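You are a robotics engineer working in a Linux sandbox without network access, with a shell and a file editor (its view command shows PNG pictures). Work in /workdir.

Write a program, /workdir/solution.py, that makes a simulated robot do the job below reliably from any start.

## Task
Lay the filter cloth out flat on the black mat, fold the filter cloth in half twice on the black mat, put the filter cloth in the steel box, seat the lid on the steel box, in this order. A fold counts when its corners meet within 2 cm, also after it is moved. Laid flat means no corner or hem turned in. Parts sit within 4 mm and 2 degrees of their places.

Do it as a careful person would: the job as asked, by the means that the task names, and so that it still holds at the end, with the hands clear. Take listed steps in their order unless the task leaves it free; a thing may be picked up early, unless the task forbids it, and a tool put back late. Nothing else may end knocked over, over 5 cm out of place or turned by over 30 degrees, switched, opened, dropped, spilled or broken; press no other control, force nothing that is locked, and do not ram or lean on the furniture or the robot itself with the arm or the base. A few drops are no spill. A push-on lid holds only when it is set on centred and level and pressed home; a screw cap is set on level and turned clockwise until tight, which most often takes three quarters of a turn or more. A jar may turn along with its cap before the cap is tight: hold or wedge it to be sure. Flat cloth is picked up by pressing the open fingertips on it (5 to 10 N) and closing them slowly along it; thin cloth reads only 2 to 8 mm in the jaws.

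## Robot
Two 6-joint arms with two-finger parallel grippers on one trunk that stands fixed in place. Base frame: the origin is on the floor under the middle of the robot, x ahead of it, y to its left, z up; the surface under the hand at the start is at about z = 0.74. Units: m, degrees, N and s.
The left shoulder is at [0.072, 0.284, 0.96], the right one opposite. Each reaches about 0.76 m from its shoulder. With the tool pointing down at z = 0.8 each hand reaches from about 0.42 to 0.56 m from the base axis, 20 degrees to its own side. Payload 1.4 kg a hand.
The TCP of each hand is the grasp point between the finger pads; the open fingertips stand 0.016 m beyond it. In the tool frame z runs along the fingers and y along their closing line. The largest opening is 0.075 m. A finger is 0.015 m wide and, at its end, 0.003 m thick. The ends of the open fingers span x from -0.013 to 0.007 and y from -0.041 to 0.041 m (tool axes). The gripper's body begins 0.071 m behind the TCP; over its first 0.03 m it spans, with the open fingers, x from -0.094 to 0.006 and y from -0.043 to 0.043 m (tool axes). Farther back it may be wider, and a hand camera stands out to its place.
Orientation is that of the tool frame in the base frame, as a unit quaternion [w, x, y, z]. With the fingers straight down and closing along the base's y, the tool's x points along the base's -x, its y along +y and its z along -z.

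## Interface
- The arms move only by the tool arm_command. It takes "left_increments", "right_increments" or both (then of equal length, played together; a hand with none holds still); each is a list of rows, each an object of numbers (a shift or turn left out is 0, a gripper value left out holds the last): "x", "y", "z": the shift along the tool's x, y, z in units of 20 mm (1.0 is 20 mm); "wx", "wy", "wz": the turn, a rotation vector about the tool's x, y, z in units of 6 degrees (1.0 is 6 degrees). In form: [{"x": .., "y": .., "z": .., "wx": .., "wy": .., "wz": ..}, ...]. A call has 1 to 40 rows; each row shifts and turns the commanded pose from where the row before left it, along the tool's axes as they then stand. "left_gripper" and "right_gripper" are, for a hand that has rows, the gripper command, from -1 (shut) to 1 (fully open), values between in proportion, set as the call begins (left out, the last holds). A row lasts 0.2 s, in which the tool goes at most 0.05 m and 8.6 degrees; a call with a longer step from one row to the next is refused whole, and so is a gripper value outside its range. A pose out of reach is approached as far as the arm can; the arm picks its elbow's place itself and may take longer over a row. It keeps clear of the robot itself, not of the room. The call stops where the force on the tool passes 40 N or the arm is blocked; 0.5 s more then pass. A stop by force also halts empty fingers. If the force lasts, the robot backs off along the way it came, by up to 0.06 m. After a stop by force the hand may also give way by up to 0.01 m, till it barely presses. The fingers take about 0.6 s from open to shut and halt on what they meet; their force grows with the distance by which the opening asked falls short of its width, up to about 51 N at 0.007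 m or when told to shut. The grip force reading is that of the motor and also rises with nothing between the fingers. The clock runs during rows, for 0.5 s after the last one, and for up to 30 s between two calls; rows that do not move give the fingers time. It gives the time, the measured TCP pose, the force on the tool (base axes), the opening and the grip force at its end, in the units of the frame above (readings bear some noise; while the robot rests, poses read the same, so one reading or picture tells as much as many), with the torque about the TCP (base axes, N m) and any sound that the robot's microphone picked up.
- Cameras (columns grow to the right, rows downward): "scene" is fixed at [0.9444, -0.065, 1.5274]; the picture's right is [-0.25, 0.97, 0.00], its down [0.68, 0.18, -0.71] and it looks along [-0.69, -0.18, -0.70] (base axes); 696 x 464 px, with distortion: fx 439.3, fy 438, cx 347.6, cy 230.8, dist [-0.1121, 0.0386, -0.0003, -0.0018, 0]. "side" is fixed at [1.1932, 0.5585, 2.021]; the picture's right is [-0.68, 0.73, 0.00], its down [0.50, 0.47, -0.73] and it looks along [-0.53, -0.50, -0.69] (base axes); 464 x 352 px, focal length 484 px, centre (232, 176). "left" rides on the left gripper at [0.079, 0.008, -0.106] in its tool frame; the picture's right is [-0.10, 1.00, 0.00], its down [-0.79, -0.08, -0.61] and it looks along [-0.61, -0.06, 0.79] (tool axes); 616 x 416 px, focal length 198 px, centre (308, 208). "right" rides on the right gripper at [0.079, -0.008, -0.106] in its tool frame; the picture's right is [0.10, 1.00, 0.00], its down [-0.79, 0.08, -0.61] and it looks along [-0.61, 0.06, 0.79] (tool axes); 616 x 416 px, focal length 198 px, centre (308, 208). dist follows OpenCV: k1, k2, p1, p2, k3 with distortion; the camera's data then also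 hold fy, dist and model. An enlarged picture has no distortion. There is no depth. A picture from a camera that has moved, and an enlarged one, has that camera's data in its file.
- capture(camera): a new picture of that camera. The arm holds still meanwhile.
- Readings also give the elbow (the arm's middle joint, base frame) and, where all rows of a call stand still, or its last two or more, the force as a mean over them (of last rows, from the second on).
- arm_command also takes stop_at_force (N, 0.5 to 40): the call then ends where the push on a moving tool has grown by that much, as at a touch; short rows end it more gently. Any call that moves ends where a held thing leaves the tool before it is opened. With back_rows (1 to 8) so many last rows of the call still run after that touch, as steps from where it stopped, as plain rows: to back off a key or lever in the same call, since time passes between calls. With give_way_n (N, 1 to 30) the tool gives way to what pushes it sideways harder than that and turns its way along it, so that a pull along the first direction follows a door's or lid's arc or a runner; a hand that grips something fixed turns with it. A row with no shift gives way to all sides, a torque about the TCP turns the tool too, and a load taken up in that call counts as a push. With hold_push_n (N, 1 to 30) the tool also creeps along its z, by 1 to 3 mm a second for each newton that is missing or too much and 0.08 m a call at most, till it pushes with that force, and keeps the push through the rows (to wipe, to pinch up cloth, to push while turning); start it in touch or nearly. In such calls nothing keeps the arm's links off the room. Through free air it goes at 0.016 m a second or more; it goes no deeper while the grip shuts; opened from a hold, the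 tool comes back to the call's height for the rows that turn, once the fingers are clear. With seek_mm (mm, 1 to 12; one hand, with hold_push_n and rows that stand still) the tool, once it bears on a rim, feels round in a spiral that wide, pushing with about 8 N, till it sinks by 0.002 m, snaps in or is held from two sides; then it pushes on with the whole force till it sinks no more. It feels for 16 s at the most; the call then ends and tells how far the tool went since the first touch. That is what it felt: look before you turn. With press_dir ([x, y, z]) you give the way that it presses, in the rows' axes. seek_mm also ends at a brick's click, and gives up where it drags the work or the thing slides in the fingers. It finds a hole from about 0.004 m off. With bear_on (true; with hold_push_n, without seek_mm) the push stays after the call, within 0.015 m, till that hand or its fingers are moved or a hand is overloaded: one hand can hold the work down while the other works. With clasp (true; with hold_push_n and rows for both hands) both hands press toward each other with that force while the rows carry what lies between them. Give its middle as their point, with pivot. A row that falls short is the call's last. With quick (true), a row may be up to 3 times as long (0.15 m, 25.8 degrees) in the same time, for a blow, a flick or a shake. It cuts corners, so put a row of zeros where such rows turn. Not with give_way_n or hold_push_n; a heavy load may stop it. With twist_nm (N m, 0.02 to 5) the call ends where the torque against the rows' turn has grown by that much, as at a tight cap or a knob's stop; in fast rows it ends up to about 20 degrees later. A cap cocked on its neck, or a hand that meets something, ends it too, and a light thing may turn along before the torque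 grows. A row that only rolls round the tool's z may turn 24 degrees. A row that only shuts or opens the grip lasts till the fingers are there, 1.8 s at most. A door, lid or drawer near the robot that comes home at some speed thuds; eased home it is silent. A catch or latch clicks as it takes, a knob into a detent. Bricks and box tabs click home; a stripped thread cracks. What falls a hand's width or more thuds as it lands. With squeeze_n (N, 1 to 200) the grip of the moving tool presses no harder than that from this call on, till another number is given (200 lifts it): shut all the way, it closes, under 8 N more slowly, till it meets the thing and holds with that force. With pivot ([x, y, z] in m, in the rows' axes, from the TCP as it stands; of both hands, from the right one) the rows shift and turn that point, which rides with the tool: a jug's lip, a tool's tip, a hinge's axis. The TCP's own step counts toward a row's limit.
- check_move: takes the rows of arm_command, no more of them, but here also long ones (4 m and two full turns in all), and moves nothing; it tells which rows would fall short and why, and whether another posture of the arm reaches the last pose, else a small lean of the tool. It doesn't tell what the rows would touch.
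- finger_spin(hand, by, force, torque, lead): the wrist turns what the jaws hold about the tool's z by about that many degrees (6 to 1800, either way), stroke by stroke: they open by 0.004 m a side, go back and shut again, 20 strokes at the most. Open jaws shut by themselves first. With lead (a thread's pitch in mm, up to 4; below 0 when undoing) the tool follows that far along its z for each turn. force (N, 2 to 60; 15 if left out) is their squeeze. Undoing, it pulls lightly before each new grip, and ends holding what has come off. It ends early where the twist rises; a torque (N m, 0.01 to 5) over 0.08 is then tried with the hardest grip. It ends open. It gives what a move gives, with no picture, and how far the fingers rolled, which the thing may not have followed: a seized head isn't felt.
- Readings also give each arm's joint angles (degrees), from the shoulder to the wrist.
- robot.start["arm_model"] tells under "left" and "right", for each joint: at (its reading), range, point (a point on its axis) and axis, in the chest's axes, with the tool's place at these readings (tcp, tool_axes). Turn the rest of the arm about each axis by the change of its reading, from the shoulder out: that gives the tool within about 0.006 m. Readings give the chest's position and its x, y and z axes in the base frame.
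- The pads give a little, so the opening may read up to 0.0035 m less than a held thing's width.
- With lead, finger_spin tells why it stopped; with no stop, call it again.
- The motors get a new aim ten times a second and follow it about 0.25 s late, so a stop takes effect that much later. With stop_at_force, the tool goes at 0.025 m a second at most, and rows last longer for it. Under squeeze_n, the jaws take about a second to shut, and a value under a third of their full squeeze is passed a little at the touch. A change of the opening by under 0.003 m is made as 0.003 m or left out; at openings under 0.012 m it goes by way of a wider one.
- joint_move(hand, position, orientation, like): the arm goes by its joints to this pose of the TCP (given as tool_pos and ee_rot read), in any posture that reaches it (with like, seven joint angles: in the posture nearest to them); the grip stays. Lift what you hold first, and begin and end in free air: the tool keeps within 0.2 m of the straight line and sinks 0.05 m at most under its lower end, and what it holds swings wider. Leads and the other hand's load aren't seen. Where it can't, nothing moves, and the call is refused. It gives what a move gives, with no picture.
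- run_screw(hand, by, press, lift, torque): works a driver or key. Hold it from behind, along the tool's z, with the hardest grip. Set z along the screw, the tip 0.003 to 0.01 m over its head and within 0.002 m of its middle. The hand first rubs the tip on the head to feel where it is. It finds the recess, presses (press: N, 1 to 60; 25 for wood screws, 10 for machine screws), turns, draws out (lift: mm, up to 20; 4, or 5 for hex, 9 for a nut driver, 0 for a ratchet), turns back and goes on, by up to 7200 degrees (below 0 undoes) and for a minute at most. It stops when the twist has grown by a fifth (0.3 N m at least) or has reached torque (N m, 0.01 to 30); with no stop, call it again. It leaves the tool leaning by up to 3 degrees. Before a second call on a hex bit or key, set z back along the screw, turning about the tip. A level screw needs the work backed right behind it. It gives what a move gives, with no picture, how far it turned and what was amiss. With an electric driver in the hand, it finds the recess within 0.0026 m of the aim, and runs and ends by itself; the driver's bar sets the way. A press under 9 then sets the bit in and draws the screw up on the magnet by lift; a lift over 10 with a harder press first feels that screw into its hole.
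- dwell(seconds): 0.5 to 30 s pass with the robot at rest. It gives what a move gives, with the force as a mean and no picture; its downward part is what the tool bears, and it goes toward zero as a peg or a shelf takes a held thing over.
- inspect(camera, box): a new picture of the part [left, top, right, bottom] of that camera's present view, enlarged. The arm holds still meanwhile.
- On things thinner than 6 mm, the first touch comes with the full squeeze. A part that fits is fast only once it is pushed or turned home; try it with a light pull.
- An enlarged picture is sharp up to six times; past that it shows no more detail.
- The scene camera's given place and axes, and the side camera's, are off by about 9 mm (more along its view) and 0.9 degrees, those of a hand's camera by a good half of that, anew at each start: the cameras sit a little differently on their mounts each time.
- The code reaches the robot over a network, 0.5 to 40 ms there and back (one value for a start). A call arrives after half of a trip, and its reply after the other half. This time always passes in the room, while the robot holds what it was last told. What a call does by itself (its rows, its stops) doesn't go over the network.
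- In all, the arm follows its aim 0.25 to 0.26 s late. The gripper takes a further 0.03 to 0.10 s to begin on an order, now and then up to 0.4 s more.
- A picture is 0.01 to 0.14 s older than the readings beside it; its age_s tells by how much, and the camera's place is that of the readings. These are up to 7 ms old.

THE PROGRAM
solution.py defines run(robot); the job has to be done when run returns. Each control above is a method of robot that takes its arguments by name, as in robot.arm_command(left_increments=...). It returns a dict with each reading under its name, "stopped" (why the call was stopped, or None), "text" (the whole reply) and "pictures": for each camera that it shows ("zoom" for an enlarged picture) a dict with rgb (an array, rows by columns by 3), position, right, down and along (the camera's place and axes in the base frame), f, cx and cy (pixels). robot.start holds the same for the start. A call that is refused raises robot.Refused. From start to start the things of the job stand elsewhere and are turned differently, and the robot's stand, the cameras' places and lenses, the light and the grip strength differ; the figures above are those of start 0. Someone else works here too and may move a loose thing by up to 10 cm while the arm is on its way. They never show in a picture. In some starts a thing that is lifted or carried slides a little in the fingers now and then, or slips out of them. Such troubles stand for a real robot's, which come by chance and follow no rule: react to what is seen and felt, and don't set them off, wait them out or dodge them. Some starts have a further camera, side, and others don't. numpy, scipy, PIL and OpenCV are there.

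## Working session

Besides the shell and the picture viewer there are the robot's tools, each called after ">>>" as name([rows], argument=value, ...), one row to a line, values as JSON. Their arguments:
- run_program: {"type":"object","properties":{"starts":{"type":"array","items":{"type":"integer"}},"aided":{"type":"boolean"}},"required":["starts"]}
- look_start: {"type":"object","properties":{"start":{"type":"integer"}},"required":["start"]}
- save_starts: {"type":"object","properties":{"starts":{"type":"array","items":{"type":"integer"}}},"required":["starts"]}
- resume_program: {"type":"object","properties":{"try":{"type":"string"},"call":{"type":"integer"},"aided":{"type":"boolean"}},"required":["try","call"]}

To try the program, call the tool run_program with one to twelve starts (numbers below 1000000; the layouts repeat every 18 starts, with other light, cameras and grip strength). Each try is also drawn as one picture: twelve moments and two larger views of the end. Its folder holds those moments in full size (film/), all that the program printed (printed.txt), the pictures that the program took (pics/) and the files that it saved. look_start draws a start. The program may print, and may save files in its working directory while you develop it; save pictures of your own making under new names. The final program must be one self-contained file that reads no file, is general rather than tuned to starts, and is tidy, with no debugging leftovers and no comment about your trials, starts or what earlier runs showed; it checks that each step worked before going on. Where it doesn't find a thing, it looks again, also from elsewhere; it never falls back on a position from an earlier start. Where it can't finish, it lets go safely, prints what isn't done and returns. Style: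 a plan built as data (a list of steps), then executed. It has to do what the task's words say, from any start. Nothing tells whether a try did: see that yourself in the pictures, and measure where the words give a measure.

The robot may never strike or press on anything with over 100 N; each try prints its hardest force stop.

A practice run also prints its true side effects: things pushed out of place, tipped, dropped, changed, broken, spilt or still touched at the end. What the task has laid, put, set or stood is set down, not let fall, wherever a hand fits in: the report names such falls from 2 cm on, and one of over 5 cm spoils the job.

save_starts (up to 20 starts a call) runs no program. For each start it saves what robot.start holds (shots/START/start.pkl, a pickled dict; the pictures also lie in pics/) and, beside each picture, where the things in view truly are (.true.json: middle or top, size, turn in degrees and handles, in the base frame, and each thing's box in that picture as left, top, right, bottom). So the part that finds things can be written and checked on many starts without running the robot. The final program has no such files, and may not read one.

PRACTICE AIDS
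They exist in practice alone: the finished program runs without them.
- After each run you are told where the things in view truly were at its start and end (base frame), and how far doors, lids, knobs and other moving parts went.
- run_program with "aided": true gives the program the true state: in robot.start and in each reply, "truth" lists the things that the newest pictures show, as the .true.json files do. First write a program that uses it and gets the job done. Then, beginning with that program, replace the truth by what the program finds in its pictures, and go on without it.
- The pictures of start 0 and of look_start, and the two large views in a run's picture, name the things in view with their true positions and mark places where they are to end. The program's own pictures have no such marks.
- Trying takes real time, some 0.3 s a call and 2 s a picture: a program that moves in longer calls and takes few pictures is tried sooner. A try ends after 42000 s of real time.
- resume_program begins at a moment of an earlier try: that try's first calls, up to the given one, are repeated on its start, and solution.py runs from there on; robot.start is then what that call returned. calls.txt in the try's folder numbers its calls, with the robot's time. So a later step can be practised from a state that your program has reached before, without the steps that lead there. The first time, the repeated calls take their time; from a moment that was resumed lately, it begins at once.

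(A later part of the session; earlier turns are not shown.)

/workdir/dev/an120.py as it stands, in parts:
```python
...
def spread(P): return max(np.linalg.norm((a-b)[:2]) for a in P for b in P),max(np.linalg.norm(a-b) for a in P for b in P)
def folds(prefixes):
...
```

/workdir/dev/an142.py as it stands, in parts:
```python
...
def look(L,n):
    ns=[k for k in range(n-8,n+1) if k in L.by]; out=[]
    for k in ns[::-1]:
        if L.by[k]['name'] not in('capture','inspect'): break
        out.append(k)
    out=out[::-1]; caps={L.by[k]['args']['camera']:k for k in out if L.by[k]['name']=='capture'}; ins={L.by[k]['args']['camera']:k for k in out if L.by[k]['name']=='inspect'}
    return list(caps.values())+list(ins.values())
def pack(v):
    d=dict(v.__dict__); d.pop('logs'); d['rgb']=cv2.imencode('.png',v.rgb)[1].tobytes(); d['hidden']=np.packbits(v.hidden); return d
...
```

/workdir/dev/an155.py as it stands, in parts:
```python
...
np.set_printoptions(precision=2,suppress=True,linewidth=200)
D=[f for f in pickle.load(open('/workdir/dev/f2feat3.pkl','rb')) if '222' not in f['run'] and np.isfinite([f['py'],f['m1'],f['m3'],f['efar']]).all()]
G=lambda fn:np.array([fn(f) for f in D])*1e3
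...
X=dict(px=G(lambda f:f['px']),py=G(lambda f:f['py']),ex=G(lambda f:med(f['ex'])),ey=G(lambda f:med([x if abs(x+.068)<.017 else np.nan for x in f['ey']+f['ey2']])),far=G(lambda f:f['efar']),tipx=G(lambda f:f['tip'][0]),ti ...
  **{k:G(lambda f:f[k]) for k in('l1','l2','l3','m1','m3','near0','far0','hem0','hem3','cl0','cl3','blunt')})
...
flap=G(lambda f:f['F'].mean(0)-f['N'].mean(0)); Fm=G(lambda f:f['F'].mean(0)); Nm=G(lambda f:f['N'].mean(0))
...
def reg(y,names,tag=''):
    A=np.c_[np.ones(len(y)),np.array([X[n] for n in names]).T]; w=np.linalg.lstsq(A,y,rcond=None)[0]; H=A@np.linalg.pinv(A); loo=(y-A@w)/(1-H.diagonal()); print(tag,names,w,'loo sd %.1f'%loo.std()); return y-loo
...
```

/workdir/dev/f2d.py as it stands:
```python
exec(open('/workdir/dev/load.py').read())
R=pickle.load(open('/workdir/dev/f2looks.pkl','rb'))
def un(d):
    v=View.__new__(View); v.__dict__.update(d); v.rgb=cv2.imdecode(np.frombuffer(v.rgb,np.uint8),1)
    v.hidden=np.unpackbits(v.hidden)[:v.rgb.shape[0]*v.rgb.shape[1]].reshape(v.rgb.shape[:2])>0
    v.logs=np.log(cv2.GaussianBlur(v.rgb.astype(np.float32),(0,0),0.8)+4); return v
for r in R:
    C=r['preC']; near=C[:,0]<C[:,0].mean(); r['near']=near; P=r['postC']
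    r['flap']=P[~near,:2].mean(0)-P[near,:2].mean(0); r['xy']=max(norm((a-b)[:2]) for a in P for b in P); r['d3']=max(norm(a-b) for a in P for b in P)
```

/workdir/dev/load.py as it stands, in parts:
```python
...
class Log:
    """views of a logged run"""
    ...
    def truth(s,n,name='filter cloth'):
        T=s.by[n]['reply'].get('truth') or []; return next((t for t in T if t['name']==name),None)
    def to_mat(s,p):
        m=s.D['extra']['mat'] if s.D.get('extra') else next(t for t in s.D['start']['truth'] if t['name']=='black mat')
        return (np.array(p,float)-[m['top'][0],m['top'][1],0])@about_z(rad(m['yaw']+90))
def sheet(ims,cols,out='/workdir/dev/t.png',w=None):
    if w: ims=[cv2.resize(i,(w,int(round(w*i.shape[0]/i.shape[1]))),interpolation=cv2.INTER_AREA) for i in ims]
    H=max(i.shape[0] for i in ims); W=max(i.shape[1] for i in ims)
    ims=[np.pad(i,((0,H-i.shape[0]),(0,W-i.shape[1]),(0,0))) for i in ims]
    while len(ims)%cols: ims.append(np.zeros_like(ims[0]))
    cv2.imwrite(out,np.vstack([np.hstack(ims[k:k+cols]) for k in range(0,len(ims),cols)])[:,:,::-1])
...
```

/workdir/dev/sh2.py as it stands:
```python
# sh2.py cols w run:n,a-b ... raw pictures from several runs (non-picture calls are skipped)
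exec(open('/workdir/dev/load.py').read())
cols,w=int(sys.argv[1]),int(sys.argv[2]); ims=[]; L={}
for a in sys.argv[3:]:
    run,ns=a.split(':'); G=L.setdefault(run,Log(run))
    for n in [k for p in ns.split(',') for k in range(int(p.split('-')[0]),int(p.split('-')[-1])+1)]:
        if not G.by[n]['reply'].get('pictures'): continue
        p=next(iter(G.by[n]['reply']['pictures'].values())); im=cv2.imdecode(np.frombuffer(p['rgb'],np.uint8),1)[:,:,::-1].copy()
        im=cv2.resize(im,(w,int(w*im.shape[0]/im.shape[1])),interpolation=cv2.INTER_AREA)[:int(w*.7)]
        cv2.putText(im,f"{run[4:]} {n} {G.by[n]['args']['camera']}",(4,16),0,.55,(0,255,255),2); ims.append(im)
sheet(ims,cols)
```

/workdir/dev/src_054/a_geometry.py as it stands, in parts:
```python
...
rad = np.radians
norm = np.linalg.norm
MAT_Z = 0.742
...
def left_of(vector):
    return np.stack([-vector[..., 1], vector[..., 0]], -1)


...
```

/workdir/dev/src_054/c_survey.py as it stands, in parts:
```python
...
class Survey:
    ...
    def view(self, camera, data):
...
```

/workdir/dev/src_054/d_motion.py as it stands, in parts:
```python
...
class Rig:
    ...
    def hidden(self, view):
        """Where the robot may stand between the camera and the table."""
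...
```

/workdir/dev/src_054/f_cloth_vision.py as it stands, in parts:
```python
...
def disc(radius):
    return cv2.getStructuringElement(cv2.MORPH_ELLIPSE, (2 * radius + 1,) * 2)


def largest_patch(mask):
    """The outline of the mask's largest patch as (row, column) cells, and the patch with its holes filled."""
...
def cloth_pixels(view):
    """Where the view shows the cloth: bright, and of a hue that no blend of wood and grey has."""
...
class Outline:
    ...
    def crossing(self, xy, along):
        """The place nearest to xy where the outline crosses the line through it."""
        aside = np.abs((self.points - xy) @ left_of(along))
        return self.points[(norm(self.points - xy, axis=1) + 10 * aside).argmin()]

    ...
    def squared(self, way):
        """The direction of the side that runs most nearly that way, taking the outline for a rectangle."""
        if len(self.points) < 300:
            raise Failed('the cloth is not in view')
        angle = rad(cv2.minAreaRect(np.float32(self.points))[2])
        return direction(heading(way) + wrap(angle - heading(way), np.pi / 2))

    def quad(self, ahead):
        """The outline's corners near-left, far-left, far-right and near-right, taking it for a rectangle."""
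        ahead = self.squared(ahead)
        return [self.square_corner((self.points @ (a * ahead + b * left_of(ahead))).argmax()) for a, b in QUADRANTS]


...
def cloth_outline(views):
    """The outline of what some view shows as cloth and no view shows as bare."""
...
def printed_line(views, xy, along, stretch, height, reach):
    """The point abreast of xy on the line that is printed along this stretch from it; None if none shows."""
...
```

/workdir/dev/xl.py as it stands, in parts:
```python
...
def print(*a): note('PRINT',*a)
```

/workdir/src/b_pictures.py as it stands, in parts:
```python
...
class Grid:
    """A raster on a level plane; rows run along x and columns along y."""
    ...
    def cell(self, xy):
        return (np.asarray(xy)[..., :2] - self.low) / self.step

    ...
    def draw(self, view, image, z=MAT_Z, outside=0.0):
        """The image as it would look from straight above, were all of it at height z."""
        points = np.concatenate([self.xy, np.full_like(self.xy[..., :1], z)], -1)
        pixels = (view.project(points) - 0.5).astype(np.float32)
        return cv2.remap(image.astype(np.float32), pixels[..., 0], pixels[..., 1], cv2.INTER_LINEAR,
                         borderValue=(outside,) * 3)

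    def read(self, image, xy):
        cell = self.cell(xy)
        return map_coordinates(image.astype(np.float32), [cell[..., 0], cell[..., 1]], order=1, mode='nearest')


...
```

```bash
cd /workdir; cat > dev/an156.py <<'EOF'
exec(open('/workdir/dev/an155.py').read().split("for n in(['tipx']")[0])
import sys; sys.path.insert(0,'/workdir/dev'); from an120 import folds,spread
T=[]
for r in folds(['054']):
    if 'BOX' not in r: continue
    s=np.array([1,r['hem'],1]); P=r['F2']*s; a=np.radians(-90 if r['hem']>0 else 180); M=np.array([[np.cos(a),-np.sin(a),0],[np.sin(a),np.cos(a),0],[0,0,1]]); B=(r['BOX']@M)*s
    if spread(B)[0]<45: T.append((B-B.mean(0)-P+P.mean(0))[:,:2])
T=np.array(T); print('tow',T.mean(0).round(1).tolist(),T.std(0).round(1).tolist())
FF={ (r['run']):r for r in folds(['04','05']) if 'F2' in r}
ex=reg(flap[:,0],['gx','near0']); ey=reg(flap[:,1],['ey','m1'])
P=[]
for f in D:
    # order NB NT FT FB by height before the fold
    n=f['N']*1e3; g=f['F']*1e3; P.append(np.r_[n,g])
P=np.array(P)
def sp(Q): return np.linalg.norm(Q[...,:,None,:]-Q[...,None,:,:],axis=-1).max((-1,-2))
rng=np.random.default_rng(0)
for name,c in(('unbiased',0*flap+flap.mean(0)),('x',np.c_[ex,0*ey+flap[:,1].mean()]),('xy',np.c_[ex,ey]),('ideal',flap)):
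    Q=P.copy(); Q[:,2:]-=c[:,None]; S=sp(Q); W=sp(Q[:,None]+rng.normal(0,2.7,(len(Q),200,4,2))); print(name,np.percentile(S,[50,80,90,95]),(S<=20).mean(),'with tow',(W<=20).mean(),(W<=17).mean(),(W<=25).mean())
EOF
python3 dev/an156.py
```

```text
49 flap [ 0.79 -2.44] [7.35 6.14] F [ 4.07 -2.95] [6.53 5.35] N [ 3.28 -0.52] [3.73 3.63]
tow [[3.4, 4.9], [-2.5, -0.4], [-2.6, -3.1], [1.8, -1.4]] [[5.3, 2.4], [1.9, 1.6], [4.2, 3.0], [2.0, 2.2]]
 ['gx', 'near0'] [10.7  0.7 -0.9] loo sd 4.8
 ['ey', 'm1'] [32.2  1.  -0.5] loo sd 5.1
unbiased [12.6 17.1 20.8 22.3] 0.8571428571428571 with tow 0.7929591836734694 0.628061224489796 0.9395918367346939
x [11.6 16.8 18.6 21.1] 0.9387755102040817 with tow 0.851938775510204 0.7078571428571429 0.9625510204081633
xy [11.2 14.2 17.5 19.7] 0.9591836734693877 with tow 0.8959183673469387 0.7712244897959184 0.9739795918367347
ideal [ 8.1 12.4 13.7 14.9] 1.0 with tow 0.9671428571428572 0.8981632653061224 0.9975510204081632
```

```bash
cd /workdir; cat > dev/an157.py <<'EOF'
exec(open('/workdir/dev/f2d.py').read())
import warnings; warnings.simplefilter('ignore')
E=pickle.load(open('/workdir/dev/f2end.pkl','rb')); FT=pickle.load(open('/workdir/dev/f2feat3.pkl','rb'))
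def width(o,xy,a):
    return o.crossing(xy,a)
for r,e,f in zip(R,E,FT):
    pre=cloth_outline([un(d) for d in r['pre']]); vs=[un(d) for d in e['views']]; post=cloth_outline([un(d) for d in r['post']])
    a=pre.squared(np.array([1.,0])); h=left_of(a)*r['hem']
    q=pre.quad(a); c=q[0 if r['hem']>0 else 3].xy
    o=cloth_outline(vs); out=[]
    for y in (-.04,-.115):
        p=c+y*h; mid=(pre.crossing(p,a)+pre.crossing(p+.32*a,a))/2; fold=o.crossing(mid,a); out+=[(fold-mid)@a,(fold-mid)@h]
    f['fo']=out
    g=lambda p,ax:np.nan if p is None else (p-c)@ax
    f['eys']=[g(printed_line(vs,c+x0*a-.066*h,a,(0.,x1-x0),.008,.016),h) for x0,x1 in((.04,.12),(.06,.13),(.085,.13),(.04,.07))]
    for v in vs: v.hidden[:]=False
    f['eyn']=[g(printed_line(vs,c+x0*a-.066*h,a,(0.,x1-x0),.008,.016),h) for x0,x1 in((.04,.12),(.06,.13),(.085,.13),(.04,.07))]
    f['sides']=sorted(cv2.minAreaRect(np.float32(post.points))[1]); f['area']=post.area
    I=lambda x:(np.array(x)*1e3).round()
    print(f"{r['run']:13}{r['hem']:+d} xy {r['xy']*1e3:.0f} flap",I(f['F'].mean(0)-f['N'].mean(0)),'fold',I(out),'ey',I(f['eys']),I(f['eyn']),'py',I(f['py']),'sides',I(f['sides']),f"{post.area/.159**2:.2f}")
pickle.dump(FT,open('/workdir/dev/f2feat4.pkl','wb'))
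EOF
python3 dev/an157.py | sed 's/\. /,/g; s/\.\]/]/g; s/  */ /g; s/, /,/g'
```

```text
040_start145 +1 xy 8 flap [-5,0] fold [ -8,0,-12,0] ey [-70,-70,-70,-69] [-70,-70,-70,-69] py -71.0 sides [161,163] 0.97
040_start146 +1 xy 13 flap [-6,-1] fold [-12,0,-15,-0] ey [-65,-65,-62,-66] [-65,-65,-62,-66] py -66.0 sides [164,164] 1.00
040_start148 +1 xy 22 flap [-8,-2] fold [-8,-0,-8,-0] ey [-65,-64,-64,-66] [-65,-64,-64,-66] py -65.0 sides [159,167] 0.98
040_start149 +1 xy 8 flap [2,3] fold [-6,-0,-9,0] ey [-65,-64,-66,-64] [-64,-64,-64,-64] py -64.0 sides [159,161] 0.97
040_start151 -1 xy 11 flap [-2,-6] fold [-7,0,-5,0] ey [-68,-66,-65,-69] [-68,-66,-65,-69] py -69.0 sides [161,164] 1.01
040_start152 -1 xy 21 flap [-10,10] fold [-11,-0,-13,-0] ey [ nan -61,nan -59] [-63,-62,nan -61] py -61.0 sides [160,163] 0.95
040_start154 -1 xy 27 flap [-8,-6] fold [-2,0,-8,0] ey [-70,-71,-72,-69] [-70,-71,-72,-69] py -66.0 sides [163,171] 1.01
040_start156 +1 xy 13 flap [ 3,-9] fold [-2,0,-4,0] ey [-65,-65,-64,-65] [-65,-65,-64,-65] py -67.0 sides [162,162] 1.01
040_start157 +1 xy 17 flap [ -2,-11] fold [-8,-0,-8,-0] ey [-70,-70,-69,-75] [-70,-70,-69,-75] py -74.0 sides [160,161] 0.96
040_start158 +1 xy 12 flap [ 7,-6] fold [-7,-0,-8,-0] ey [-67,-67,-67,-66] [-67,-67,-67,-66] py -66.0 sides [159,161] 0.98
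040_start161 -1 xy 18 flap [-6,5] fold [-8,0,-8,-0] ey [-68,-67,-67,-68] [-68,-67,-67,-68] py -69.0 sides [157,161] 0.97
041_start163 +1 xy 10 flap [ 7,-2] fold [-6,0,-8,-0] ey [-69,-68,-68,-70] [-69,-68,-68,-70] py -73.0 sides [159,165] 1.01
041_start164 +1 xy 14 flap [ 6,-9] fold [-3,0,-8,0] ey [-68,-68,-68,-68] [-68,-68,-68,-68] py -67.0 sides [162,164] 1.00
041_start167 +1 xy 7 flap [2,0] fold [ -8,-0,-12,0] ey [-66,-66,-65,-67] [-66,-66,-65,-67] py -66.0 sides [158,162] 0.95
041_start169 +1 xy 13 flap [ 9,-5] fold [0,0,0,0] ey [-65,-64,-64,-65] [-65,-64,-64,-65] py -66.0 sides [162,163] 1.01
041_start170 +1 xy 13 flap [ 4,-1] fold [-6,0,-5,-0] ey [-74,-73,-72,-73] [-74,-73,-72,-73] py -73.0 sides [159,162] 1.00
041_start172 -1 xy 16 flap [-8,2] fold [-13,-0,-13,0] ey [-67,-65,-64,-67] [-65,-65,-64,-66] py -65.0 sides [159,160] 0.93
041_start174 -1 xy 17 flap [10,7] fold [ -6,0,-10,0] ey [-60,-60,-60,-61] [-60,-60,-60,-61] py -64.0 sides [160,161] 0.94
041_start175 +1 xy 17 flap [ 7,-12] fold [-4,0,-2,0] ey [-69,-68,-68,-70] [-69,-68,-68,-70] py -74.0 sides [162,165] 1.02
041_start176 +1 xy 11 flap [ 9,-5] fold [-4,0,-7,-0] ey [-66,-65,-65,-66] [-66,-65,-65,-66] py -65.0 sides [162,164] 1.02
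050_start182 +1 xy 11 flap [10,-3] fold [ 0,-0,-1,-0] ey [-72,-72,-72,-72] [-72,-72,-72,-72] py -70.0 sides [162,165] 1.02
050_start183 +1 xy 15 flap [13,-0] fold [-2,0,-4,0] ey [-66,-66,-65,-64] [-66,-66,-65,-64] py -71.0 sides [162,164] 0.99
050_start184 +1 xy 14 flap [ 6,-10] fold [-6,-0,-3,-0] ey [-68,-68,-68,-69] [-68,-68,-68,-69] py -69.0 sides [160,161] 0.98
050_start185 +1 xy 11 flap [ 5,-4] fold [-3,-0,-1,-0] ey [-65,-68,-67,nan] [-67,-68,-67,nan] py -67.0 sides [162,163] 0.99
050_start186 -1 xy 11 flap [ 4,-4] fold [-4,0,-7,-0] ey [-68,-68,-67,-67] [-67,-67,-67,-66] py -62.0 sides [159,165] 1.00
050_start188 +1 xy 14 flap [ 8,-6] fold [-5,-0,-3,-0] ey [-69,-69,-69,-70] [-69,-69,-69,-70] py -74.0 sides [161,163] 0.98
050_start189 -1 xy 15 flap [10,-7] fold [-2,0,-5,-0] ey [-64,-65,-65,-65] [-64,-65,-65,-65] py -68.0 sides [163,164] 1.01
050_start189 -1 xy 17 flap [3,7] fold [-2,0,1,0] ey [-59,-58,-58,-58] [-59,-58,-58,-58] py -67.0 sides [159,165] 0.99
050_start191 -1 xy 21 flap [ 7,-6] fold [-1,-0,-1,0] ey [nan nan nan nan] [-57,-57,-57,-82] py nan sides [160,164] 0.95
050_start192 +1 xy 17 flap [ 5,-10] fold [-2,0,-1,0] ey [-72,-72,-72,-82] [-72,-72,-72,-82] py -87.0 sides [161,162] 1.00
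050_start195 +1 xy 24 flap [ 14,-12] fold [-3,0,-3,-0] ey [-66,-67,-67,-62] [-66,-67,-67,-62] py -66.0 sides [162,164] 1.02
050_start196 +1 xy 8 flap [ 5,-3] fold [-4,0,-3,0] ey [-65,-64,-63,-66] [-65,-64,-63,-66] py -69.0 sides [160,163] 1.00
050_start196 +1 xy 17 flap [-4,12] fold [-1,-0,-5,-0] ey [-63,-63,-63,-63] [-63,-63,-63,-63] py -58.0 sides [162,173] 1.02
053_start199 +1 xy 10 flap [ 6,-5] fold [-7,-0,-7,-0] ey [-72,-72,-71,-73] [-72,-72,-71,-73] py -70.0 sides [160,168] 1.02
053_start200 +1 xy 17 flap [-6,-1] fold [-13,-0,-13,-0] ey [-67,-65,-65,-66] [-67,-65,-65,-66] py -68.0 sides [157,161] 0.93
053_start201 +1 xy 9 flap [-3,-6] fold [-9,-0,-8,0] ey [-62,-62,-63,-62] [-63,-62,-62,-64] py -64.0 sides [162,163] 0.98
053_start202 -1 xy 7 flap [4,0] fold [-2,0,-4,-0] ey [-65,-65,-64,-64] [-65,-65,-64,-65] py -63.0 sides [161,161] 0.96
053_start203 -1 xy 15 flap [-7,4] fold [ -8,0,-10,-0] ey [-65,-65,-64,-65] [-65,-65,-64,-65] py -63.0 sides [160,163] 1.01
053_start205 -1 xy 14 flap [-3,-4] fold [-6,0,-7,-0] ey [-63,-64,-65,-63] [-63,-64,-65,-63] py -63.0 sides [159,160] 0.97
053_start206 -1 xy 14 flap [0,7] fold [ -5,-0,-10,-0] ey [-64,-64,-64,-63] [-64,-64,-64,-63] py -63.0 sides [163,169] 1.04
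053_start207 -1 xy 14 flap [-2,3] fold [-5,-0,-7,0] ey [-66,-65,-65,-67] [-66,-65,-65,-66] py -64.0 sides [162,163] 0.99
053_start208 -1 xy 11 flap [-7,5] fold [-14,0,-14,-0] ey [-58,-59,-59,-58] [-58,-59,-59,-58] py -57.0 sides [160,163] 0.98
053_start209 +1 xy 17 flap [-9,-1] fold [ -9,0,-10,-0] ey [-67,-67,-68,-66] [-67,-67,-68,-67] py -70.0 sides [161,172] 1.03
053_start210 -1 xy 21 flap [10,8] fold [-6,-0,-6,0] ey [-65,-65,-65,-66] [-65,-65,-65,-66] py -62.0 sides [161,164] 0.98
054_start211 -1 xy 12 flap [-3,-7] fold [-10,0,-11,0] ey [-66,-67,-66,-66] [-66,-67,-66,-66] py -68.0 sides [161,163] 1.00
054_start212 +1 xy 14 flap [-1,-7] fold [-8,0,-9,-0] ey [-63,-64,-64,-65] [-64,-64,-64,-64] py -66.0 sides [156,165] 0.96
054_start213 +1 xy 11 flap [-5,-0] fold [ -8,-0,-12,0] ey [-70,-70,-70,-71] [-70,-70,-70,-71] py -73.0 sides [160,161] 0.98
054_start215 -1 xy 29 flap [-22,-10] fold [-18,-0,-14,0] ey [-73,-73,-73,-73] [-73,-73,-73,-73] py -77.0 sides [164,169] 1.02
054_start217 +1 xy 11 flap [ 7,-0] fold [ -6,-0,-10,0] ey [-66,-66,-66,-66] [-66,-66,-66,-66] py -66.0 sides [160,164] 1.01
054_start218 +1 xy 9 flap [-1,4] fold [-13,0,-14,-0] ey [-61,-61,-61,-61] [-61,-61,-61,-61] py -63.0 sides [159,160] 0.96
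054_start219 +1 xy 22 flap [ -9,-15] fold [-13,0,-11,0] ey [-76,-75,-73,-78] [-76,-75,-73,-78] py -79.0 sides [162,165] 1.00
054_start220 +1 xy 5 flap [ 2,-1] fold [-7,-0,-9,-0] ey [-66,-67,-66,-65] [-65,-66,-66,-64] py -69.0 sides [160,164] 1.01
054_start221 +1 xy 18 flap [ -8,-11] fold [-13,-0,-14,-0] ey [-75,-75,-74,-75] [-75,-75,-74,-75] py -78.0 sides [159,163] 0.97
054_start222 -1 xy 30 flap [-18,16] fold [ 7,-0,1,0] ey [-67,-67,-68,-65] [-67,-67,-68,-63] py -66.0 sides [176,179] 1.14
054_start222 -1 xy 67 flap [-50,29] fold [22,0,12,-0] ey [-70,-70,-70,nan] [-68,-70,-70,-65] py -63.0 sides [177,195] 1.20
```

```bash
cd /workdir; cat > dev/an158.py <<'EOF'
exec(open('/workdir/dev/an155.py').read().split("for n in(['tipx']")[0].replace('f2feat3','f2feat4').replace(",f['efar']]",",f['efar'],f['eys'][0]]"))
X['e0']=G(lambda f:f['eys'][0]); X['e1']=G(lambda f:f['eys'][1]); X['fh']=G(lambda f:f['fo'][0]); X['fc']=G(lambda f:f['fo'][2]); X['rot']=X['fh']-X['fc']; X['e0m']=X['e0']-X['m1']; X['e0h']=X['e0']-X['hem0']
for n in(['fh'],['fc'],['fh','fc'],['fh','e0'],['fh','dx']): reg(flap[:,0],n,'x')
for n in(['e0'],['e1'],['e0m'],['e0h'],['e0','m1'],['e0','rot'],['e0','m1','rot'],['e0','m1','hemside'],['e0','hemside'],['e0','m1','rot','hemside'],['e0','fc'],['e0','m3','hem3']): reg(flap[:,1],n,'y')
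print({k:(X[k].mean().round(1),X[k].std().round(1)) for k in('e0','m1','fh','fc','rot')})
EOF
python3 dev/an158.py
```

```text
48 flap [ 1.01 -2.7 ] [7.28 5.93] F [ 4.13 -3.04] [6.59 5.37] N [ 3.13 -0.34] [3.61 3.47]
x ['fh'] [10.23  1.39] loo sd 4.9
x ['fc'] [10.73  1.26] loo sd 5.5
x ['fh', 'fc'] [10.72  1.2   0.23] loo sd 5.0
x ['fh', 'e0'] [14.76  1.38  0.07] loo sd 5.0
x ['fh', 'dx'] [7.87 1.1  0.25] loo sd 4.9
y ['e0'] [55.75  0.87] loo sd 5.2
y ['e1'] [60.67  0.95] loo sd 5.1
y ['e0m'] [-4.66  0.74] loo sd 5.3
y ['e0h'] [60.97  0.93] loo sd 5.2
y ['e0', 'm1'] [34.22  0.99 -0.42] loo sd 5.1
y ['e0', 'rot'] [44.89  0.72  0.82] loo sd 5.0
y ['e0', 'm1', 'rot'] [31.56  0.83 -0.3   0.69] loo sd 5.0
y ['e0', 'm1', 'hemside'] [34.05  0.9  -0.34 -0.9 ] loo sd 5.2
y ['e0', 'hemside'] [49.06  0.77 -1.35] loo sd 5.2
y ['e0', 'm1', 'rot', 'hemside'] [30.99  0.68 -0.17  0.77 -1.23] loo sd 5.0
y ['e0', 'fc'] [52.41  0.86 -0.28] loo sd 5.2
y ['e0', 'm3', 'hem3'] [76.25  0.99  0.17 -0.34] loo sd 5.3
{'e0': (np.float64(-66.9), np.float64(3.7)), 'm1': (np.float64(-69.5), np.float64(3.4)), 'fh': (np.float64(-6.7), np.float64(4.0)), 'fc': (np.float64(-7.7), np.float64(4.0)), 'rot': (np.float64(1.1), np.float64(2.2))}
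```

```bash
cd /workdir; cat >> dev/an158.py <<'EOF'
X['tcy']=G(lambda f:f['tipc'][1]); X['tcx']=G(lambda f:f['tipc'][0]); X['clgap']=X['tcy']-X['cl0']; X['span']=X['tipy']-X['tcy']; X['wfar']=X['hem3']-X['cl3']; X['skew']=X['hem3']-X['hem0']; X['cskew']=X['cl3']-X['cl0']
print({k:(X[k].mean().round(1),X[k].std().round(1)) for k in('tipy','tcy','clgap','span','wfar','skew','cskew')})
for n in(['tipy'],['tcy'],['tipy','tcy'],['tipy','tcy','cl3'],['tipy','tcy','wfar'],['tipy','tcy','m3'],['tipy','tcy','hemside'],['tipy','tcy','m3','hemside'],['tipy','tcy','m3','cl3','hemside']): reg(X['e0'],n,'e0'); reg(Fm[:,1],n,'     Fy')
for n in(['tipx'],['tipx','tcx'],['tipx','span'],['tipx','hemside']): reg(X['fh'],n,'fh')
EOF
python3 dev/an158.py | tail -24
```

```text
{'e0': (np.float64(-66.9), np.float64(3.7)), 'm1': (np.float64(-69.5), np.float64(3.4)), 'fh': (np.float64(-6.7), np.float64(4.0)), 'fc': (np.float64(-7.7), np.float64(4.0)), 'rot': (np.float64(1.1), np.float64(2.2))}
{'tipy': (np.float64(-20.3), np.float64(2.8)), 'tcy': (np.float64(-134.3), np.float64(4.3)), 'clgap': (np.float64(18.8), np.float64(2.6)), 'span': (np.float64(114.0), np.float64(5.0)), 'wfar': (np.float64(158.5), np.float64(3.3)), 'skew': (np.float64(1.7), np.float64(3.3)), 'cskew': (np.float64(-1.8), np.float64(3.0))}
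e0 ['tipy'] [-58.45   0.41] loo sd 3.7
     Fy ['tipy'] [11.5   0.72] loo sd 5.2
e0 ['tcy'] [-14.85   0.39] loo sd 3.4
     Fy ['tcy'] [61.69  0.48] loo sd 5.2
e0 ['tipy', 'tcy'] [-8.3   0.39  0.38] loo sd 3.3
     Fy ['tipy', 'tcy'] [73.21  0.69  0.46] loo sd 4.9
e0 ['tipy', 'tcy', 'cl3'] [-1.8   0.38  0.31  0.1 ] loo sd 3.4
     Fy ['tipy', 'tcy', 'cl3'] [71.68  0.69  0.48 -0.02] loo sd 5.0
e0 ['tipy', 'tcy', 'wfar'] [-26.61   0.35   0.41   0.14] loo sd 3.4
     Fy ['tipy', 'tcy', 'wfar'] [94.89  0.74  0.42 -0.17] loo sd 5.1
e0 ['tipy', 'tcy', 'm3'] [-8.22  0.39  0.37  0.02] loo sd 3.4
     Fy ['tipy', 'tcy', 'm3'] [72.68  0.72  0.51 -0.11] loo sd 5.1
e0 ['tipy', 'tcy', 'hemside'] [-5.27  0.29  0.41 -1.3 ] loo sd 3.1
     Fy ['tipy', 'tcy', 'hemside'] [76.28  0.59  0.5  -1.32] loo sd 4.9
e0 ['tipy', 'tcy', 'm3', 'hemside'] [-4.95  0.28  0.39  0.05 -1.33] loo sd 3.2
     Fy ['tipy', 'tcy', 'm3', 'hemside'] [75.85  0.62  0.53 -0.07 -1.29] loo sd 5.0
e0 ['tipy', 'tcy', 'm3', 'cl3', 'hemside'] [-2.52  0.27  0.36  0.05  0.04 -1.31] loo sd 3.3
     Fy ['tipy', 'tcy', 'm3', 'cl3', 'hemside'] [71.62  0.62  0.57 -0.06 -0.07 -1.32] loo sd 5.0
fh ['tipx'] [-14.51   0.66] loo sd 3.4
fh ['tipx', 'tcx'] [-12.41   0.9   -0.28] loo sd 3.4
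fh ['tipx', 'span'] [-23.68   0.69   0.08] loo sd 3.5
fh ['tipx', 'hemside'] [-14.56   0.65   0.42] loo sd 3.5
```

```bash
cd /workdir; cat dev/an129.py; cat dev/an148.py; python3 dev/an148.py | tail -30; grep -n "put the cloth" -A28 runs/054_start211/notes.txt | cut -c1-200 | head -50
```

```text
# pictures of the boxed cloth: the scene zoom after boxing
import sys,re,glob,subprocess,pickle
args=[]
for r in sorted(glob.glob(f'/workdir/runs/{sys.argv[1]}*')):
    L=open(r+'/notes.txt').read().split('\n'); k=[i for i,l in enumerate(L) if '#### put' in l]
    if not k: continue
    n=next((int(l[1:].split()[0]) for l in L[k[-1]:] if '== area' in l),None)
    if n and any('boxed' in l for l in L[k[-1]:]) and not r.endswith('208'): args.append(f"{r.split('/')[-1]}:{','.join(str(n+int(d)) for d in sys.argv[2].split(','))}")
subprocess.run(['python3','/workdir/dev/sh2.py',sys.argv[3],sys.argv[4]]+args)
exec(open('/workdir/dev/load.py').read())
import os
ims=[]
for run in sorted(glob.glob('/workdir/runs/05[34]_*')):
    run=run.split('/')[-1]
    if not os.path.exists(f'/workdir/runs/{run}/log.pkl'): continue
    lines=open(f'/workdir/runs/{run}/notes.txt').read().split('\n')
    st=[(int(m[1]),np.array(eval(m[2]))/1e3,rad(float(m[3]))) for m in(re.match(r'\[(\d+) .*stop (\[.*?\]) facing (\S+)',l) for l in lines) if m]
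    if not st: continue
    n=st[-1][0]; st=[s for s in st if s[0]==n]; L=Log(run)
    hem=[int(m[1]) for m in(re.search(r' limp .* hem (-?1)',x) for x in lines) if m][-1]
    T=next(t for k in range(n,0,-1) for t in [L.truth(k,'steel lid')] if t); c=L.to_mat(T['centre'])[:2]; lid=Square(c,rad(T['yaw'])-rad(L.D['extra']['mat']['yaw']+90),.105)
    best=[9,9]
    for (_,p,f),(_,p2,f2) in zip(st,st[1:]):
        for s in np.linspace(0,1,5):
            pp=p+s*(p2-p); ff=f+s*(f2-f)+rad(8); sq=Square(pp[:2]-.093*direction(ff),ff+np.pi/4,.08); best=[min(best[0],sq.outside(c)-.016),min(best[1],lid.outside(sq.corners()).min())]
    print(run,int(run.split('start')[1])%18,hem,'lid',(c*1e3).round(),round(np.degrees(lid.yaw)),'knob gap, lid gap',(np.array(best)*1e3).round(),'start',(st[0][1]*1e3),'xmax',max(s[1][0] for s in st))
053_start199 1 1 lid [ 229. -318.] 4 knob gap, lid gap [131.   5.] start [ 34. -47.  35.] xmax 0.067
053_start200 2 1 lid [ 153. -333.] -16 knob gap, lid gap [ 89. -14.] start [-51. -41.  35.] xmax 0.015
053_start201 3 1 lid [ 175. -282.] -28 knob gap, lid gap [85. -5.] start [-50. -36.  35.] xmax 0.017
053_start202 4 -1 lid [ 176. -273.] 3 knob gap, lid gap [ 54. -54.] start [-26. 139.  35.] xmax 0.118
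053_start203 5 -1 lid [ 167. -328.] -9 knob gap, lid gap [ 83. -30.] start [-30.  93.  35.] xmax 0.102
053_start205 7 -1 lid [ 193. -320.] -13 knob gap, lid gap [ 92. -24.] start [36. 84. 35.] xmax 0.138
053_start206 8 -1 lid [ 198. -281.] -42 knob gap, lid gap [ 79. -17.] start [-17.  82.  35.] xmax 0.109
053_start207 9 -1 lid [ 200. -241.] 22 knob gap, lid gap [ 66. -42.] start [-56.  84.  35.] xmax 0.091
053_start208 10 -1 lid [ 209. -285.] 14 knob gap, lid gap [ 86. -30.] start [16. 83. 35.] xmax 0.128
053_start209 11 1 lid [ 150. -334.] 0 knob gap, lid gap [ 80. -34.] start [ 34. -87.  35.] xmax 0.053
053_start210 12 -1 lid [ 187. -335.] -13 knob gap, lid gap [103. -11.] start [-19.  96.  35.] xmax 0.109
054_start211 13 -1 lid [ 163. -282.] -8 knob gap, lid gap [ 32. -70.] start [-34.  97.  35.] xmax 0.125
054_start212 14 1 lid [ 178. -325.] -4 knob gap, lid gap [ 72. -39.] start [ 32. -40.  35.] xmax 0.089
054_start213 15 1 lid [ 164. -320.] -5 knob gap, lid gap [ 63. -43.] start [-12. -37.  35.] xmax 0.061
054_start215 17 -1 lid [ 162. -284.] 14 knob gap, lid gap [ 32. -68.] start [-37.  92.  35.] xmax 0.123
054_start217 1 1 lid [ 229. -318.] 4 knob gap, lid gap [108. -15.] start [ 36. -41.  35.] xmax 0.09
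054_start218 2 1 lid [ 153. -333.] -16 knob gap, lid gap [ 69. -33.] start [-56. -33.  35.] xmax 0.038
054_start219 3 1 lid [ 175. -282.] -28 knob gap, lid gap [ 61. -31.] start [-51. -37.  35.] xmax 0.041
054_start220 4 1 lid [ 176. -273.] 3 knob gap, lid gap [ 57. -47.] start [-48. -33.  35.] xmax 0.044
054_start221 5 1 lid [ 167. -328.] -9 knob gap, lid gap [ 80. -25.] start [-38. -75.  35.] xmax 0.03
97:[222 268s] #### put the cloth in the box 1
98-[227 278s]  miss [9, 0]
99-[230 282s]  miss [-2, -1]
100-[230 282s] press r [-33. 113.] in -48 face 42 tilt 12 z-1 off -2,-1 F10 step 0.0 |
101-[233 290s]   swept w22 lag 2 z0.6
102-[235 291s]    held Straddle r sw0 op75 st0.0 ld0 sl0.85 | w22 z17 pinch -2 tool [[198, -3, -42]]
103-[235 291s]   stop [-34, 97, 35] facing 19 roll -22 tilt 11 short 0
104-[235 291s]   stop [9, 71, 35] facing 2 roll -34 tilt 13 short 0
105-[235 291s]   stop [42, 35, 35] facing -14 roll -45 tilt 13 short 0
106-[235 291s]   stop [70, -7, 35] facing -26 roll -51 tilt 13 short 0
107-[235 291s]   stop [96, -50, 35] facing -36 roll -56 tilt 13 short 0
108-[235 291s]   stop [116, -95, 35] facing -46 roll -55 tilt 13 short 0
109-[235 291s]   stop [125, -144, 35] facing -61 roll -70 tilt 9 short 0
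110-[235 291s]   stop [108, -191, 45] facing -81 roll -84 tilt 2 short 0
111-[235 291s]   stop [76, -229, 63] facing -98 roll -96 tilt 0 short 0
112-[235 291s]   stop [35, -257, 75] facing -112 roll -100 tilt 0 short 0
113-[235 291s]   stop [-8, -283, 75] facing -122 roll -100 tilt 0 short 0
114-[235 291s]   stop [-51, -309, 63] facing -129 roll -99 tilt 0 short 0
115-[235 291s]   stop [-93, -336, 51] facing -133 roll -98 tilt 0 short 0
116-[235 291s]   stop [-133, -366, 32] facing -135 roll -97 tilt 0 short 0
117-[235 291s]   stop [-171, -398, 13] facing -136 roll -111 tilt 23 short 0
118-[238 302s]   snap tow-1 pic238 [[-9, -266, 11], [-1, -271, 17], [-92, -291, 8], [-69, -302, 30]] D [11, 34, 73, 76, 87, 94] tips [-254, 522, 301] [-175, -396, 11] w [182, 20]
119-[244 310s] == area 0.0222 open 0.250 top 0.772 [[-10, -265, 10], [-1, -270, 17], [-92, -291, 8], [-69, -302, 30]] D [12, 34, 72, 76, 86, 94]
120-[244 310s] boxed [281, 241, 242] [1, 0, 0]
121-[246 310s] #### seat the lid on the box 1
122-[246 310s] knob tilt 28
123-[251 315s]    before grip | true-box [263.  36.] -8.0d z-43.0 tilt 1 | thought [ 1.  -0.1] -0.4d z0.3 sl[0.9 0.1] | seen [0.8 0.1] -0.2d z-0.1 sl[0.3 0.3]
124-[259 323s]    carried | true-box [190.   1.] 0.0d z20.0 tilt 1 | thought [ 0.6 -3.2] 0.3d z2.1 sl[-0.3 -0. ] | seen [-0.1 -0.2] 0.2d z0.3 sl[0.2 0.3]
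125-[259 323s]    beside [-0.5 -0.3] 0.1d z0.1 sl[0. 0.]
```

```bash
cd /workdir; python3 dev/an129.py 054 1,2 6 320; grep -c . runs/054_start211/notes.txt
```

```text
215
```

View /workdir/dev/t.png

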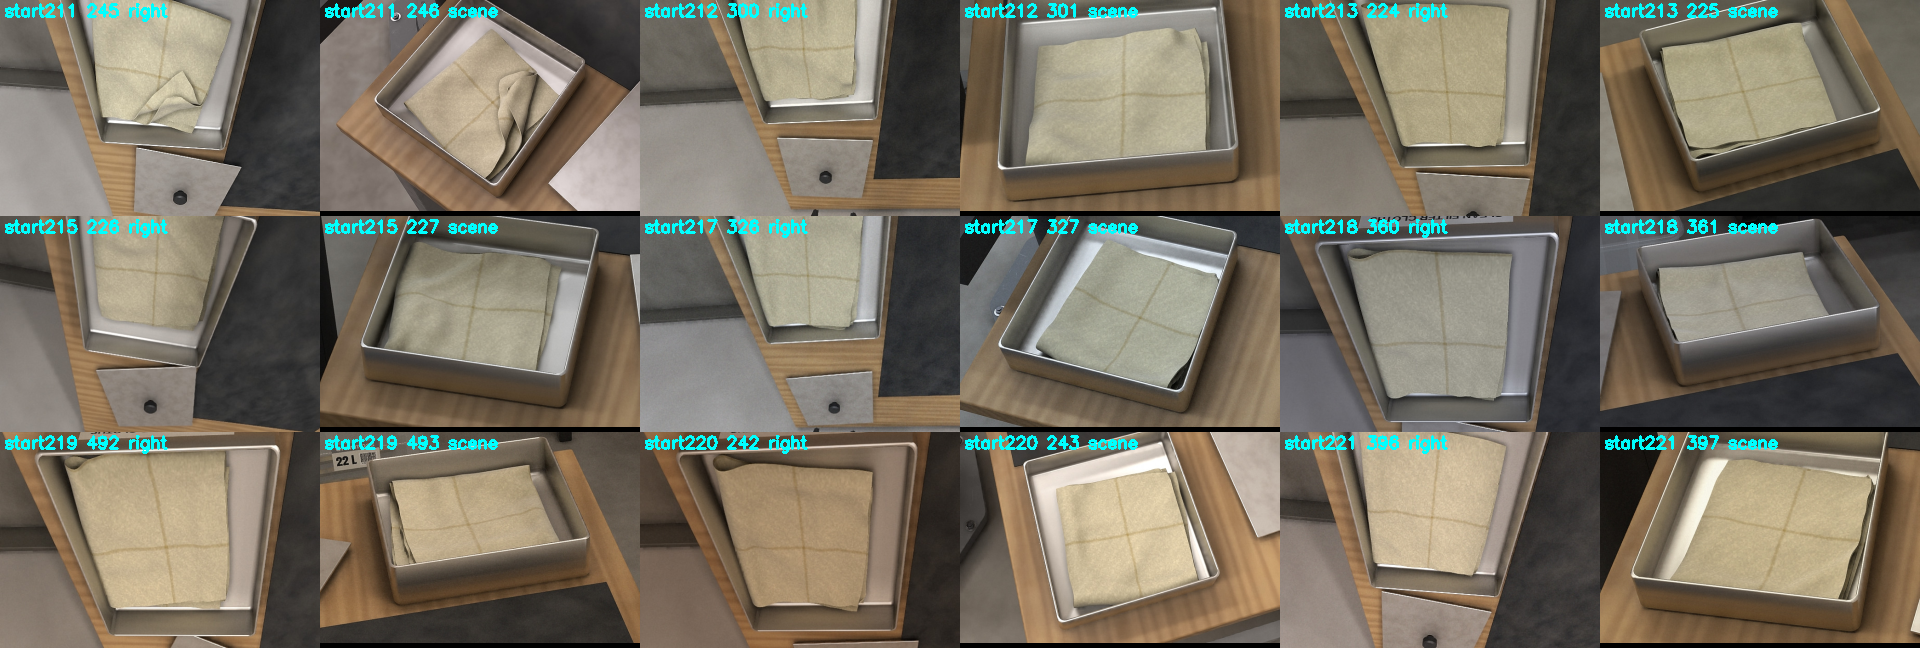

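```bash
cd /workdir; ls -d dev/src_*; diff dev/src_053/i_box.py src/i_box.py; cat > dev/an159.py <<'EOF'
# dataset of looks at the boxed cloth
exec(open('/workdir/dev/an142.py').read().split("def one")[0])
def one(run):
    out=[]
    if not os.path.exists(f'/workdir/runs/{run}/log.pkl'): return out
    lines=open(f'/workdir/runs/{run}/notes.txt').read().split('\n'); L=None
    for i,l in enumerate(lines):
        if '#### put' not in l: continue
        k=next((j for j in range(i,len(lines)) if '== area' in lines[j] and '[[' in lines[j]),None)
        if k is None: continue
        L=L or Log(run); n=int(lines[k][1:].split()[0]); C=np.array(eval(re.search(r'(\[\[.*?\]\])',lines[k])[1]),float)/1e3
        T=next(t for m in range(n,0,-1) if m in L.by for t in [L.truth(m,'steel box')] if t)
        box=(L.to_mat(T['centre'])[:2],rad(T['yaw'])-rad(L.D['extra']['mat']['yaw']+90))
        if C[:,1].mean()>-.15: continue
        out.append(dict(run=run,n=n,C=C,box=box,views=[pack(v) for v in (L.view(m) for m in look(L,n)) if getattr(v,'registered',True)]))
    return out
runs=sorted(r.split('/')[-1] for p in('04','05') for r in glob.glob(f'/workdir/runs/{p}*'))
with Pool(8) as p: R=[r for rs in p.map(one,runs) for r in rs]
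pickle.dump(R,open('/workdir/dev/boxlooks.pkl','wb')); print(len(R),[(r['run'],round(spread(r['C'])[0]*1e3)) for r in R])
EOF
python3 dev/an159.py
```

```text
dev/src_026
dev/src_029
dev/src_030
dev/src_032
dev/src_033
dev/src_034
dev/src_035
dev/src_036
dev/src_037
dev/src_038
dev/src_039
dev/src_040
dev/src_041
dev/src_048
dev/src_053
dev/src_054
dev/src_corner_folds
dev/src_hang_f2
7c7
< TOW_END = 0.09
---
> TOW_END = np.array([0.105, 0.005])
13,16c13,17
<     while (along := (xy - box.middle) @ way) < TOW_END and len(stops) < 240:
<         off, tail = abs((xy - box.middle) @ across), (xy - TOW_LENGTH * direction(lie) - box.middle) @ across
<         ahead = min(along + 0.06, TOW_END + 0.01 if off < 0.05 else -0.1 - off / 2)
<         target = box.middle + ahead * way - 0.4 * tail * np.clip((TOW_END - 0.06 - along) / 0.1, 0, 1) * across
---
>     end = box.middle + TOW_END @ [way, across]
>     while (along := (xy - end) @ way) < 0 and len(stops) < 240:
>         off, tail = abs((xy - end) @ across), (xy - TOW_LENGTH * direction(lie) - end) @ across
>         ahead = min(along + 0.06, 0.01 if off < 0.064 else -0.2 - off / 2)
>         target = end + ahead * way - 0.7 * tail * np.clip(-(along + 0.06) / 0.1, 0, 1) * across
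19c20
<         height = np.interp(along, [-0.1, 0, TOW_END], [0.075, 0.05, 0.012]) - np.interp(box.outside(xy), [0.05, 0.13], [0, 0.04])
---
>         height = np.interp(along, [-0.2, -0.1, 0], [0.075, 0.05, 0.012]) - np.interp(box.outside(xy), [0.05, 0.13], [0, 0.04])
37,42c38,42
<         note('  stop', tip - [0, 0, MAT_Z], f'facing {np.degrees(facing):.0f} roll {np.degrees(route[-1][5]):.0f} tilt {np.degrees(np.arccos(-hand.pose(route[-1])[1][2,2])):.0f} short {norm(hand.pose(route[-1])[0]-tip)*1e3:.0f}')
<     for part in (slice(1, -6), slice(-6, -2), slice(-2, None)):
<         if not rig.line({hand: route[part]}, speed=0.12) or hand.width < HOLDING:
<             raise Spoilt('the cloth was lost on the way')
<         stage_tow(part.stop, grip)
<     let_go(rig, [hand], 0.022)
---
>         note('  stop', tip - [0, 0, MAT_Z], f'facing {np.degrees(facing):.0f} roll {np.degrees(route[-1][5]):.0f} tilt {np.degrees(np.arccos(min(1,-hand.pose(route[-1])[1][2,2]))):.0f} short {norm(hand.pose(route[-1])[0]-tip)*1e3:.0f}')
>     if not rig.line({hand: route[1:]}, speed=0.12) or hand.width < HOLDING:
>         raise Spoilt('the cloth was lost on the way')
>     stage_tow(-1, grip)
>     let_go(rig, [hand], 0.02)
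33 [('040_start156', 97), ('050_start182', 17), ('050_start183', 26), ('050_start184', 49), ('050_start185', 51), ('050_start186', 94), ('050_start188', 87), ('050_start189', 28), ('050_start189', 91), ('050_start191', 73), ('050_start192', 107), ('050_start195', 81), ('050_start196', 76), ('050_start196', 27), ('053_start199', 21), ('053_start200', 17), ('053_start201', 11), ('053_start202', 27), ('053_start203', 12), ('053_start205', 12), ('053_start206', 14), ('053_start207', 24), ('053_start209', 15), ('053_start210', 23), ('054_start211', 93), ('054_start212', 17), ('054_start213', 12), ('054_start215', 27), ('054_start217', 16), ('054_start218', 9), ('054_start219', 27), ('054_start220', 18), ('054_start221', 15)]
```

```bash
cd /workdir; cat > dev/an160.py <<'EOF'
exec(open('/workdir/dev/f2d.py').read().split("R=pickle")[0]); exec('def un'+open('/workdir/dev/f2d.py').read().split("def un")[1].split("for r in R")[0])
R=pickle.load(open('/workdir/dev/boxlooks.pkl','rb')); ims=[]
def creases(view,grid,height,draw=False):
    top=cv2.morphologyEx(np.uint8(grid.draw(view,cloth_pixels(view)&~view.hidden,MAT_Z+height)>.5),cv2.MORPH_CLOSE,disc(9))
    inner=cv2.erode(np.uint8(largest_patch(top)[1]),disc(16))>0
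    light=grid.draw(view,view.logs[...,0],MAT_Z+height).astype(np.float32)
    hat=cv2.morphologyEx(light,cv2.MORPH_BLACKHAT,disc(8))
    if draw:
        im=np.ascontiguousarray(grid.draw(view,view.rgb,MAT_Z+height).astype(np.uint8)); im[inner&(hat>.2)]=(255,0,0); im[cv2.Canny(np.uint8(inner)*255,1,2)>0]=(0,255,0); return im
    return [int((inner&(hat>t)).sum()) for t in(.15,.25)]
for r in R:
    vs=[un(d) for d in r['views']]; g=Grid(r['box'][0]-.13,r['box'][0]+.13,.001); C=r['C']; xy=max(norm((a-b)[:2]) for a in C for b in C)
    print(r['run'],round(xy*1e3),[(v.camera,creases(v,g,.008)) for v in vs])
    v=next(v for v in vs if v.camera=='right'); im=creases(v,g,.008,True); cv2.putText(im,f"{r['run'][-3:]} {xy*1e3:.0f}",(3,14),0,.5,(0,255,255),2)
    for p in C: cv2.circle(im,tuple(int(k) for k in g.cell(p[:2])[::-1]),3,(0,0,255),1)
    ims.append(im)
sheet(ims,7)
EOF
python3 dev/an160.py
```

```text
040_start156 97 [('left', [54, 7]), ('right', [1644, 674]), ('scene', [853, 415]), ('side', [1916, 1047])]
050_start182 17 [('left', [0, 0]), ('right', [298, 65]), ('scene', [588, 481]), ('side', [957, 479])]
050_start183 26 [('left', [0, 0]), ('right', [4, 0]), ('scene', [472, 366]), ('side', [2129, 1174])]
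050_start184 49 [('left', [0, 0]), ('right', [440, 183]), ('scene', [2192, 1760]), ('side', [681, 417])]
050_start185 51 [('left', [0, 0]), ('right', [158, 71]), ('scene', [619, 286]), ('side', [32, 10])]
050_start186 94 [('left', [0, 0]), ('right', [110, 86]), ('scene', [1525, 1023]), ('side', [0, 0])]
050_start188 87 [('left', [0, 0]), ('right', [4, 0]), ('scene', [1308, 688]), ('side', [455, 205])]
050_start189 28 [('left', [0, 0]), ('right', [383, 245]), ('scene', [1382, 932]), ('side', [188, 95])]
050_start189 91 [('left', [0, 0]), ('right', [25, 3]), ('scene', [528, 353]), ('side', [167, 113])]
050_start191 73 [('left', [0, 0]), ('right', [70, 44]), ('scene', [26, 0]), ('side', [2535, 1534])]
050_start192 107 [('left', [17, 0]), ('right', [469, 152]), ('scene', [1757, 842]), ('side', [1651, 699])]
050_start195 81 [('left', [0, 0]), ('right', [543, 192]), ('scene', [1239, 725]), ('side', [975, 493])]
050_start196 76 [('left', [0, 0]), ('right', [18, 0]), ('scene', [2560, 1980]), ('side', [120, 103])]
050_start196 27 [('left', [0, 0]), ('right', [1, 0]), ('scene', [1727, 1171]), ('side', [0, 0])]
053_start199 21 [('left', [0, 0]), ('right', [1593, 658]), ('scene', [605, 583]), ('side', [217, 117])]
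053_start200 17 [('left', [0, 0]), ('right', [0, 0]), ('scene', [1076, 490]), ('side', [0, 0])]
053_start201 11 [('left', [0, 0]), ('right', [0, 0]), ('scene', [0, 0]), ('side', [603, 66])]
053_start202 27 [('left', [0, 0]), ('right', [0, 0]), ('scene', [1374, 932]), ('side', [22, 2])]
053_start203 12 [('left', [0, 0]), ('right', [6, 0]), ('scene', [609, 484]), ('side', [36, 9])]
053_start205 12 [('left', [0, 0]), ('right', [2, 0]), ('scene', [871, 606]), ('side', [1761, 1147])]
053_start206 14 [('left', [0, 0]), ('right', [8, 0]), ('scene', [50, 20]), ('side', [633, 307])]
053_start207 24 [('left', [0, 0]), ('right', [5, 0]), ('scene', [241, 166]), ('side', [1000, 539])]
053_start209 15 [('left', [0, 0]), ('right', [698, 235]), ('scene', [6, 0]), ('side', [55, 0])]
053_start210 23 [('left', [0, 0]), ('right', [3, 0]), ('scene', [158, 65]), ('side', [199, 127])]
054_start211 93 [('left', [0, 0]), ('right', [1408, 594]), ('scene', [1098, 802])]
054_start212 17 [('left', [0, 0]), ('right', [1149, 719]), ('scene', [0, 0]), ('side', [53, 0])]
054_start213 12 [('left', [4, 0]), ('right', [2467, 1050]), ('scene', [1123, 731])]
054_start215 27 [('left', [0, 0]), ('right', [0, 0]), ('scene', [1030, 614])]
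054_start217 16 [('left', [0, 0]), ('right', [2155, 1133]), ('scene', [3, 0]), ('side', [477, 56])]
054_start218 9 [('left', [0, 0]), ('right', [2715, 655]), ('scene', [769, 437]), ('side', [158, 104])]
054_start219 27 [('left', [0, 0]), ('right', [1577, 314]), ('scene', [420, 248]), ('side', [71, 16])]
054_start220 18 [('left', [0, 0]), ('right', [1251, 438]), ('scene', [103, 35]), ('side', [1103, 627])]
054_start221 15 [('left', [0, 0]), ('right', [1249, 683]), ('scene', [2, 0]), ('side', [1, 0])]
```

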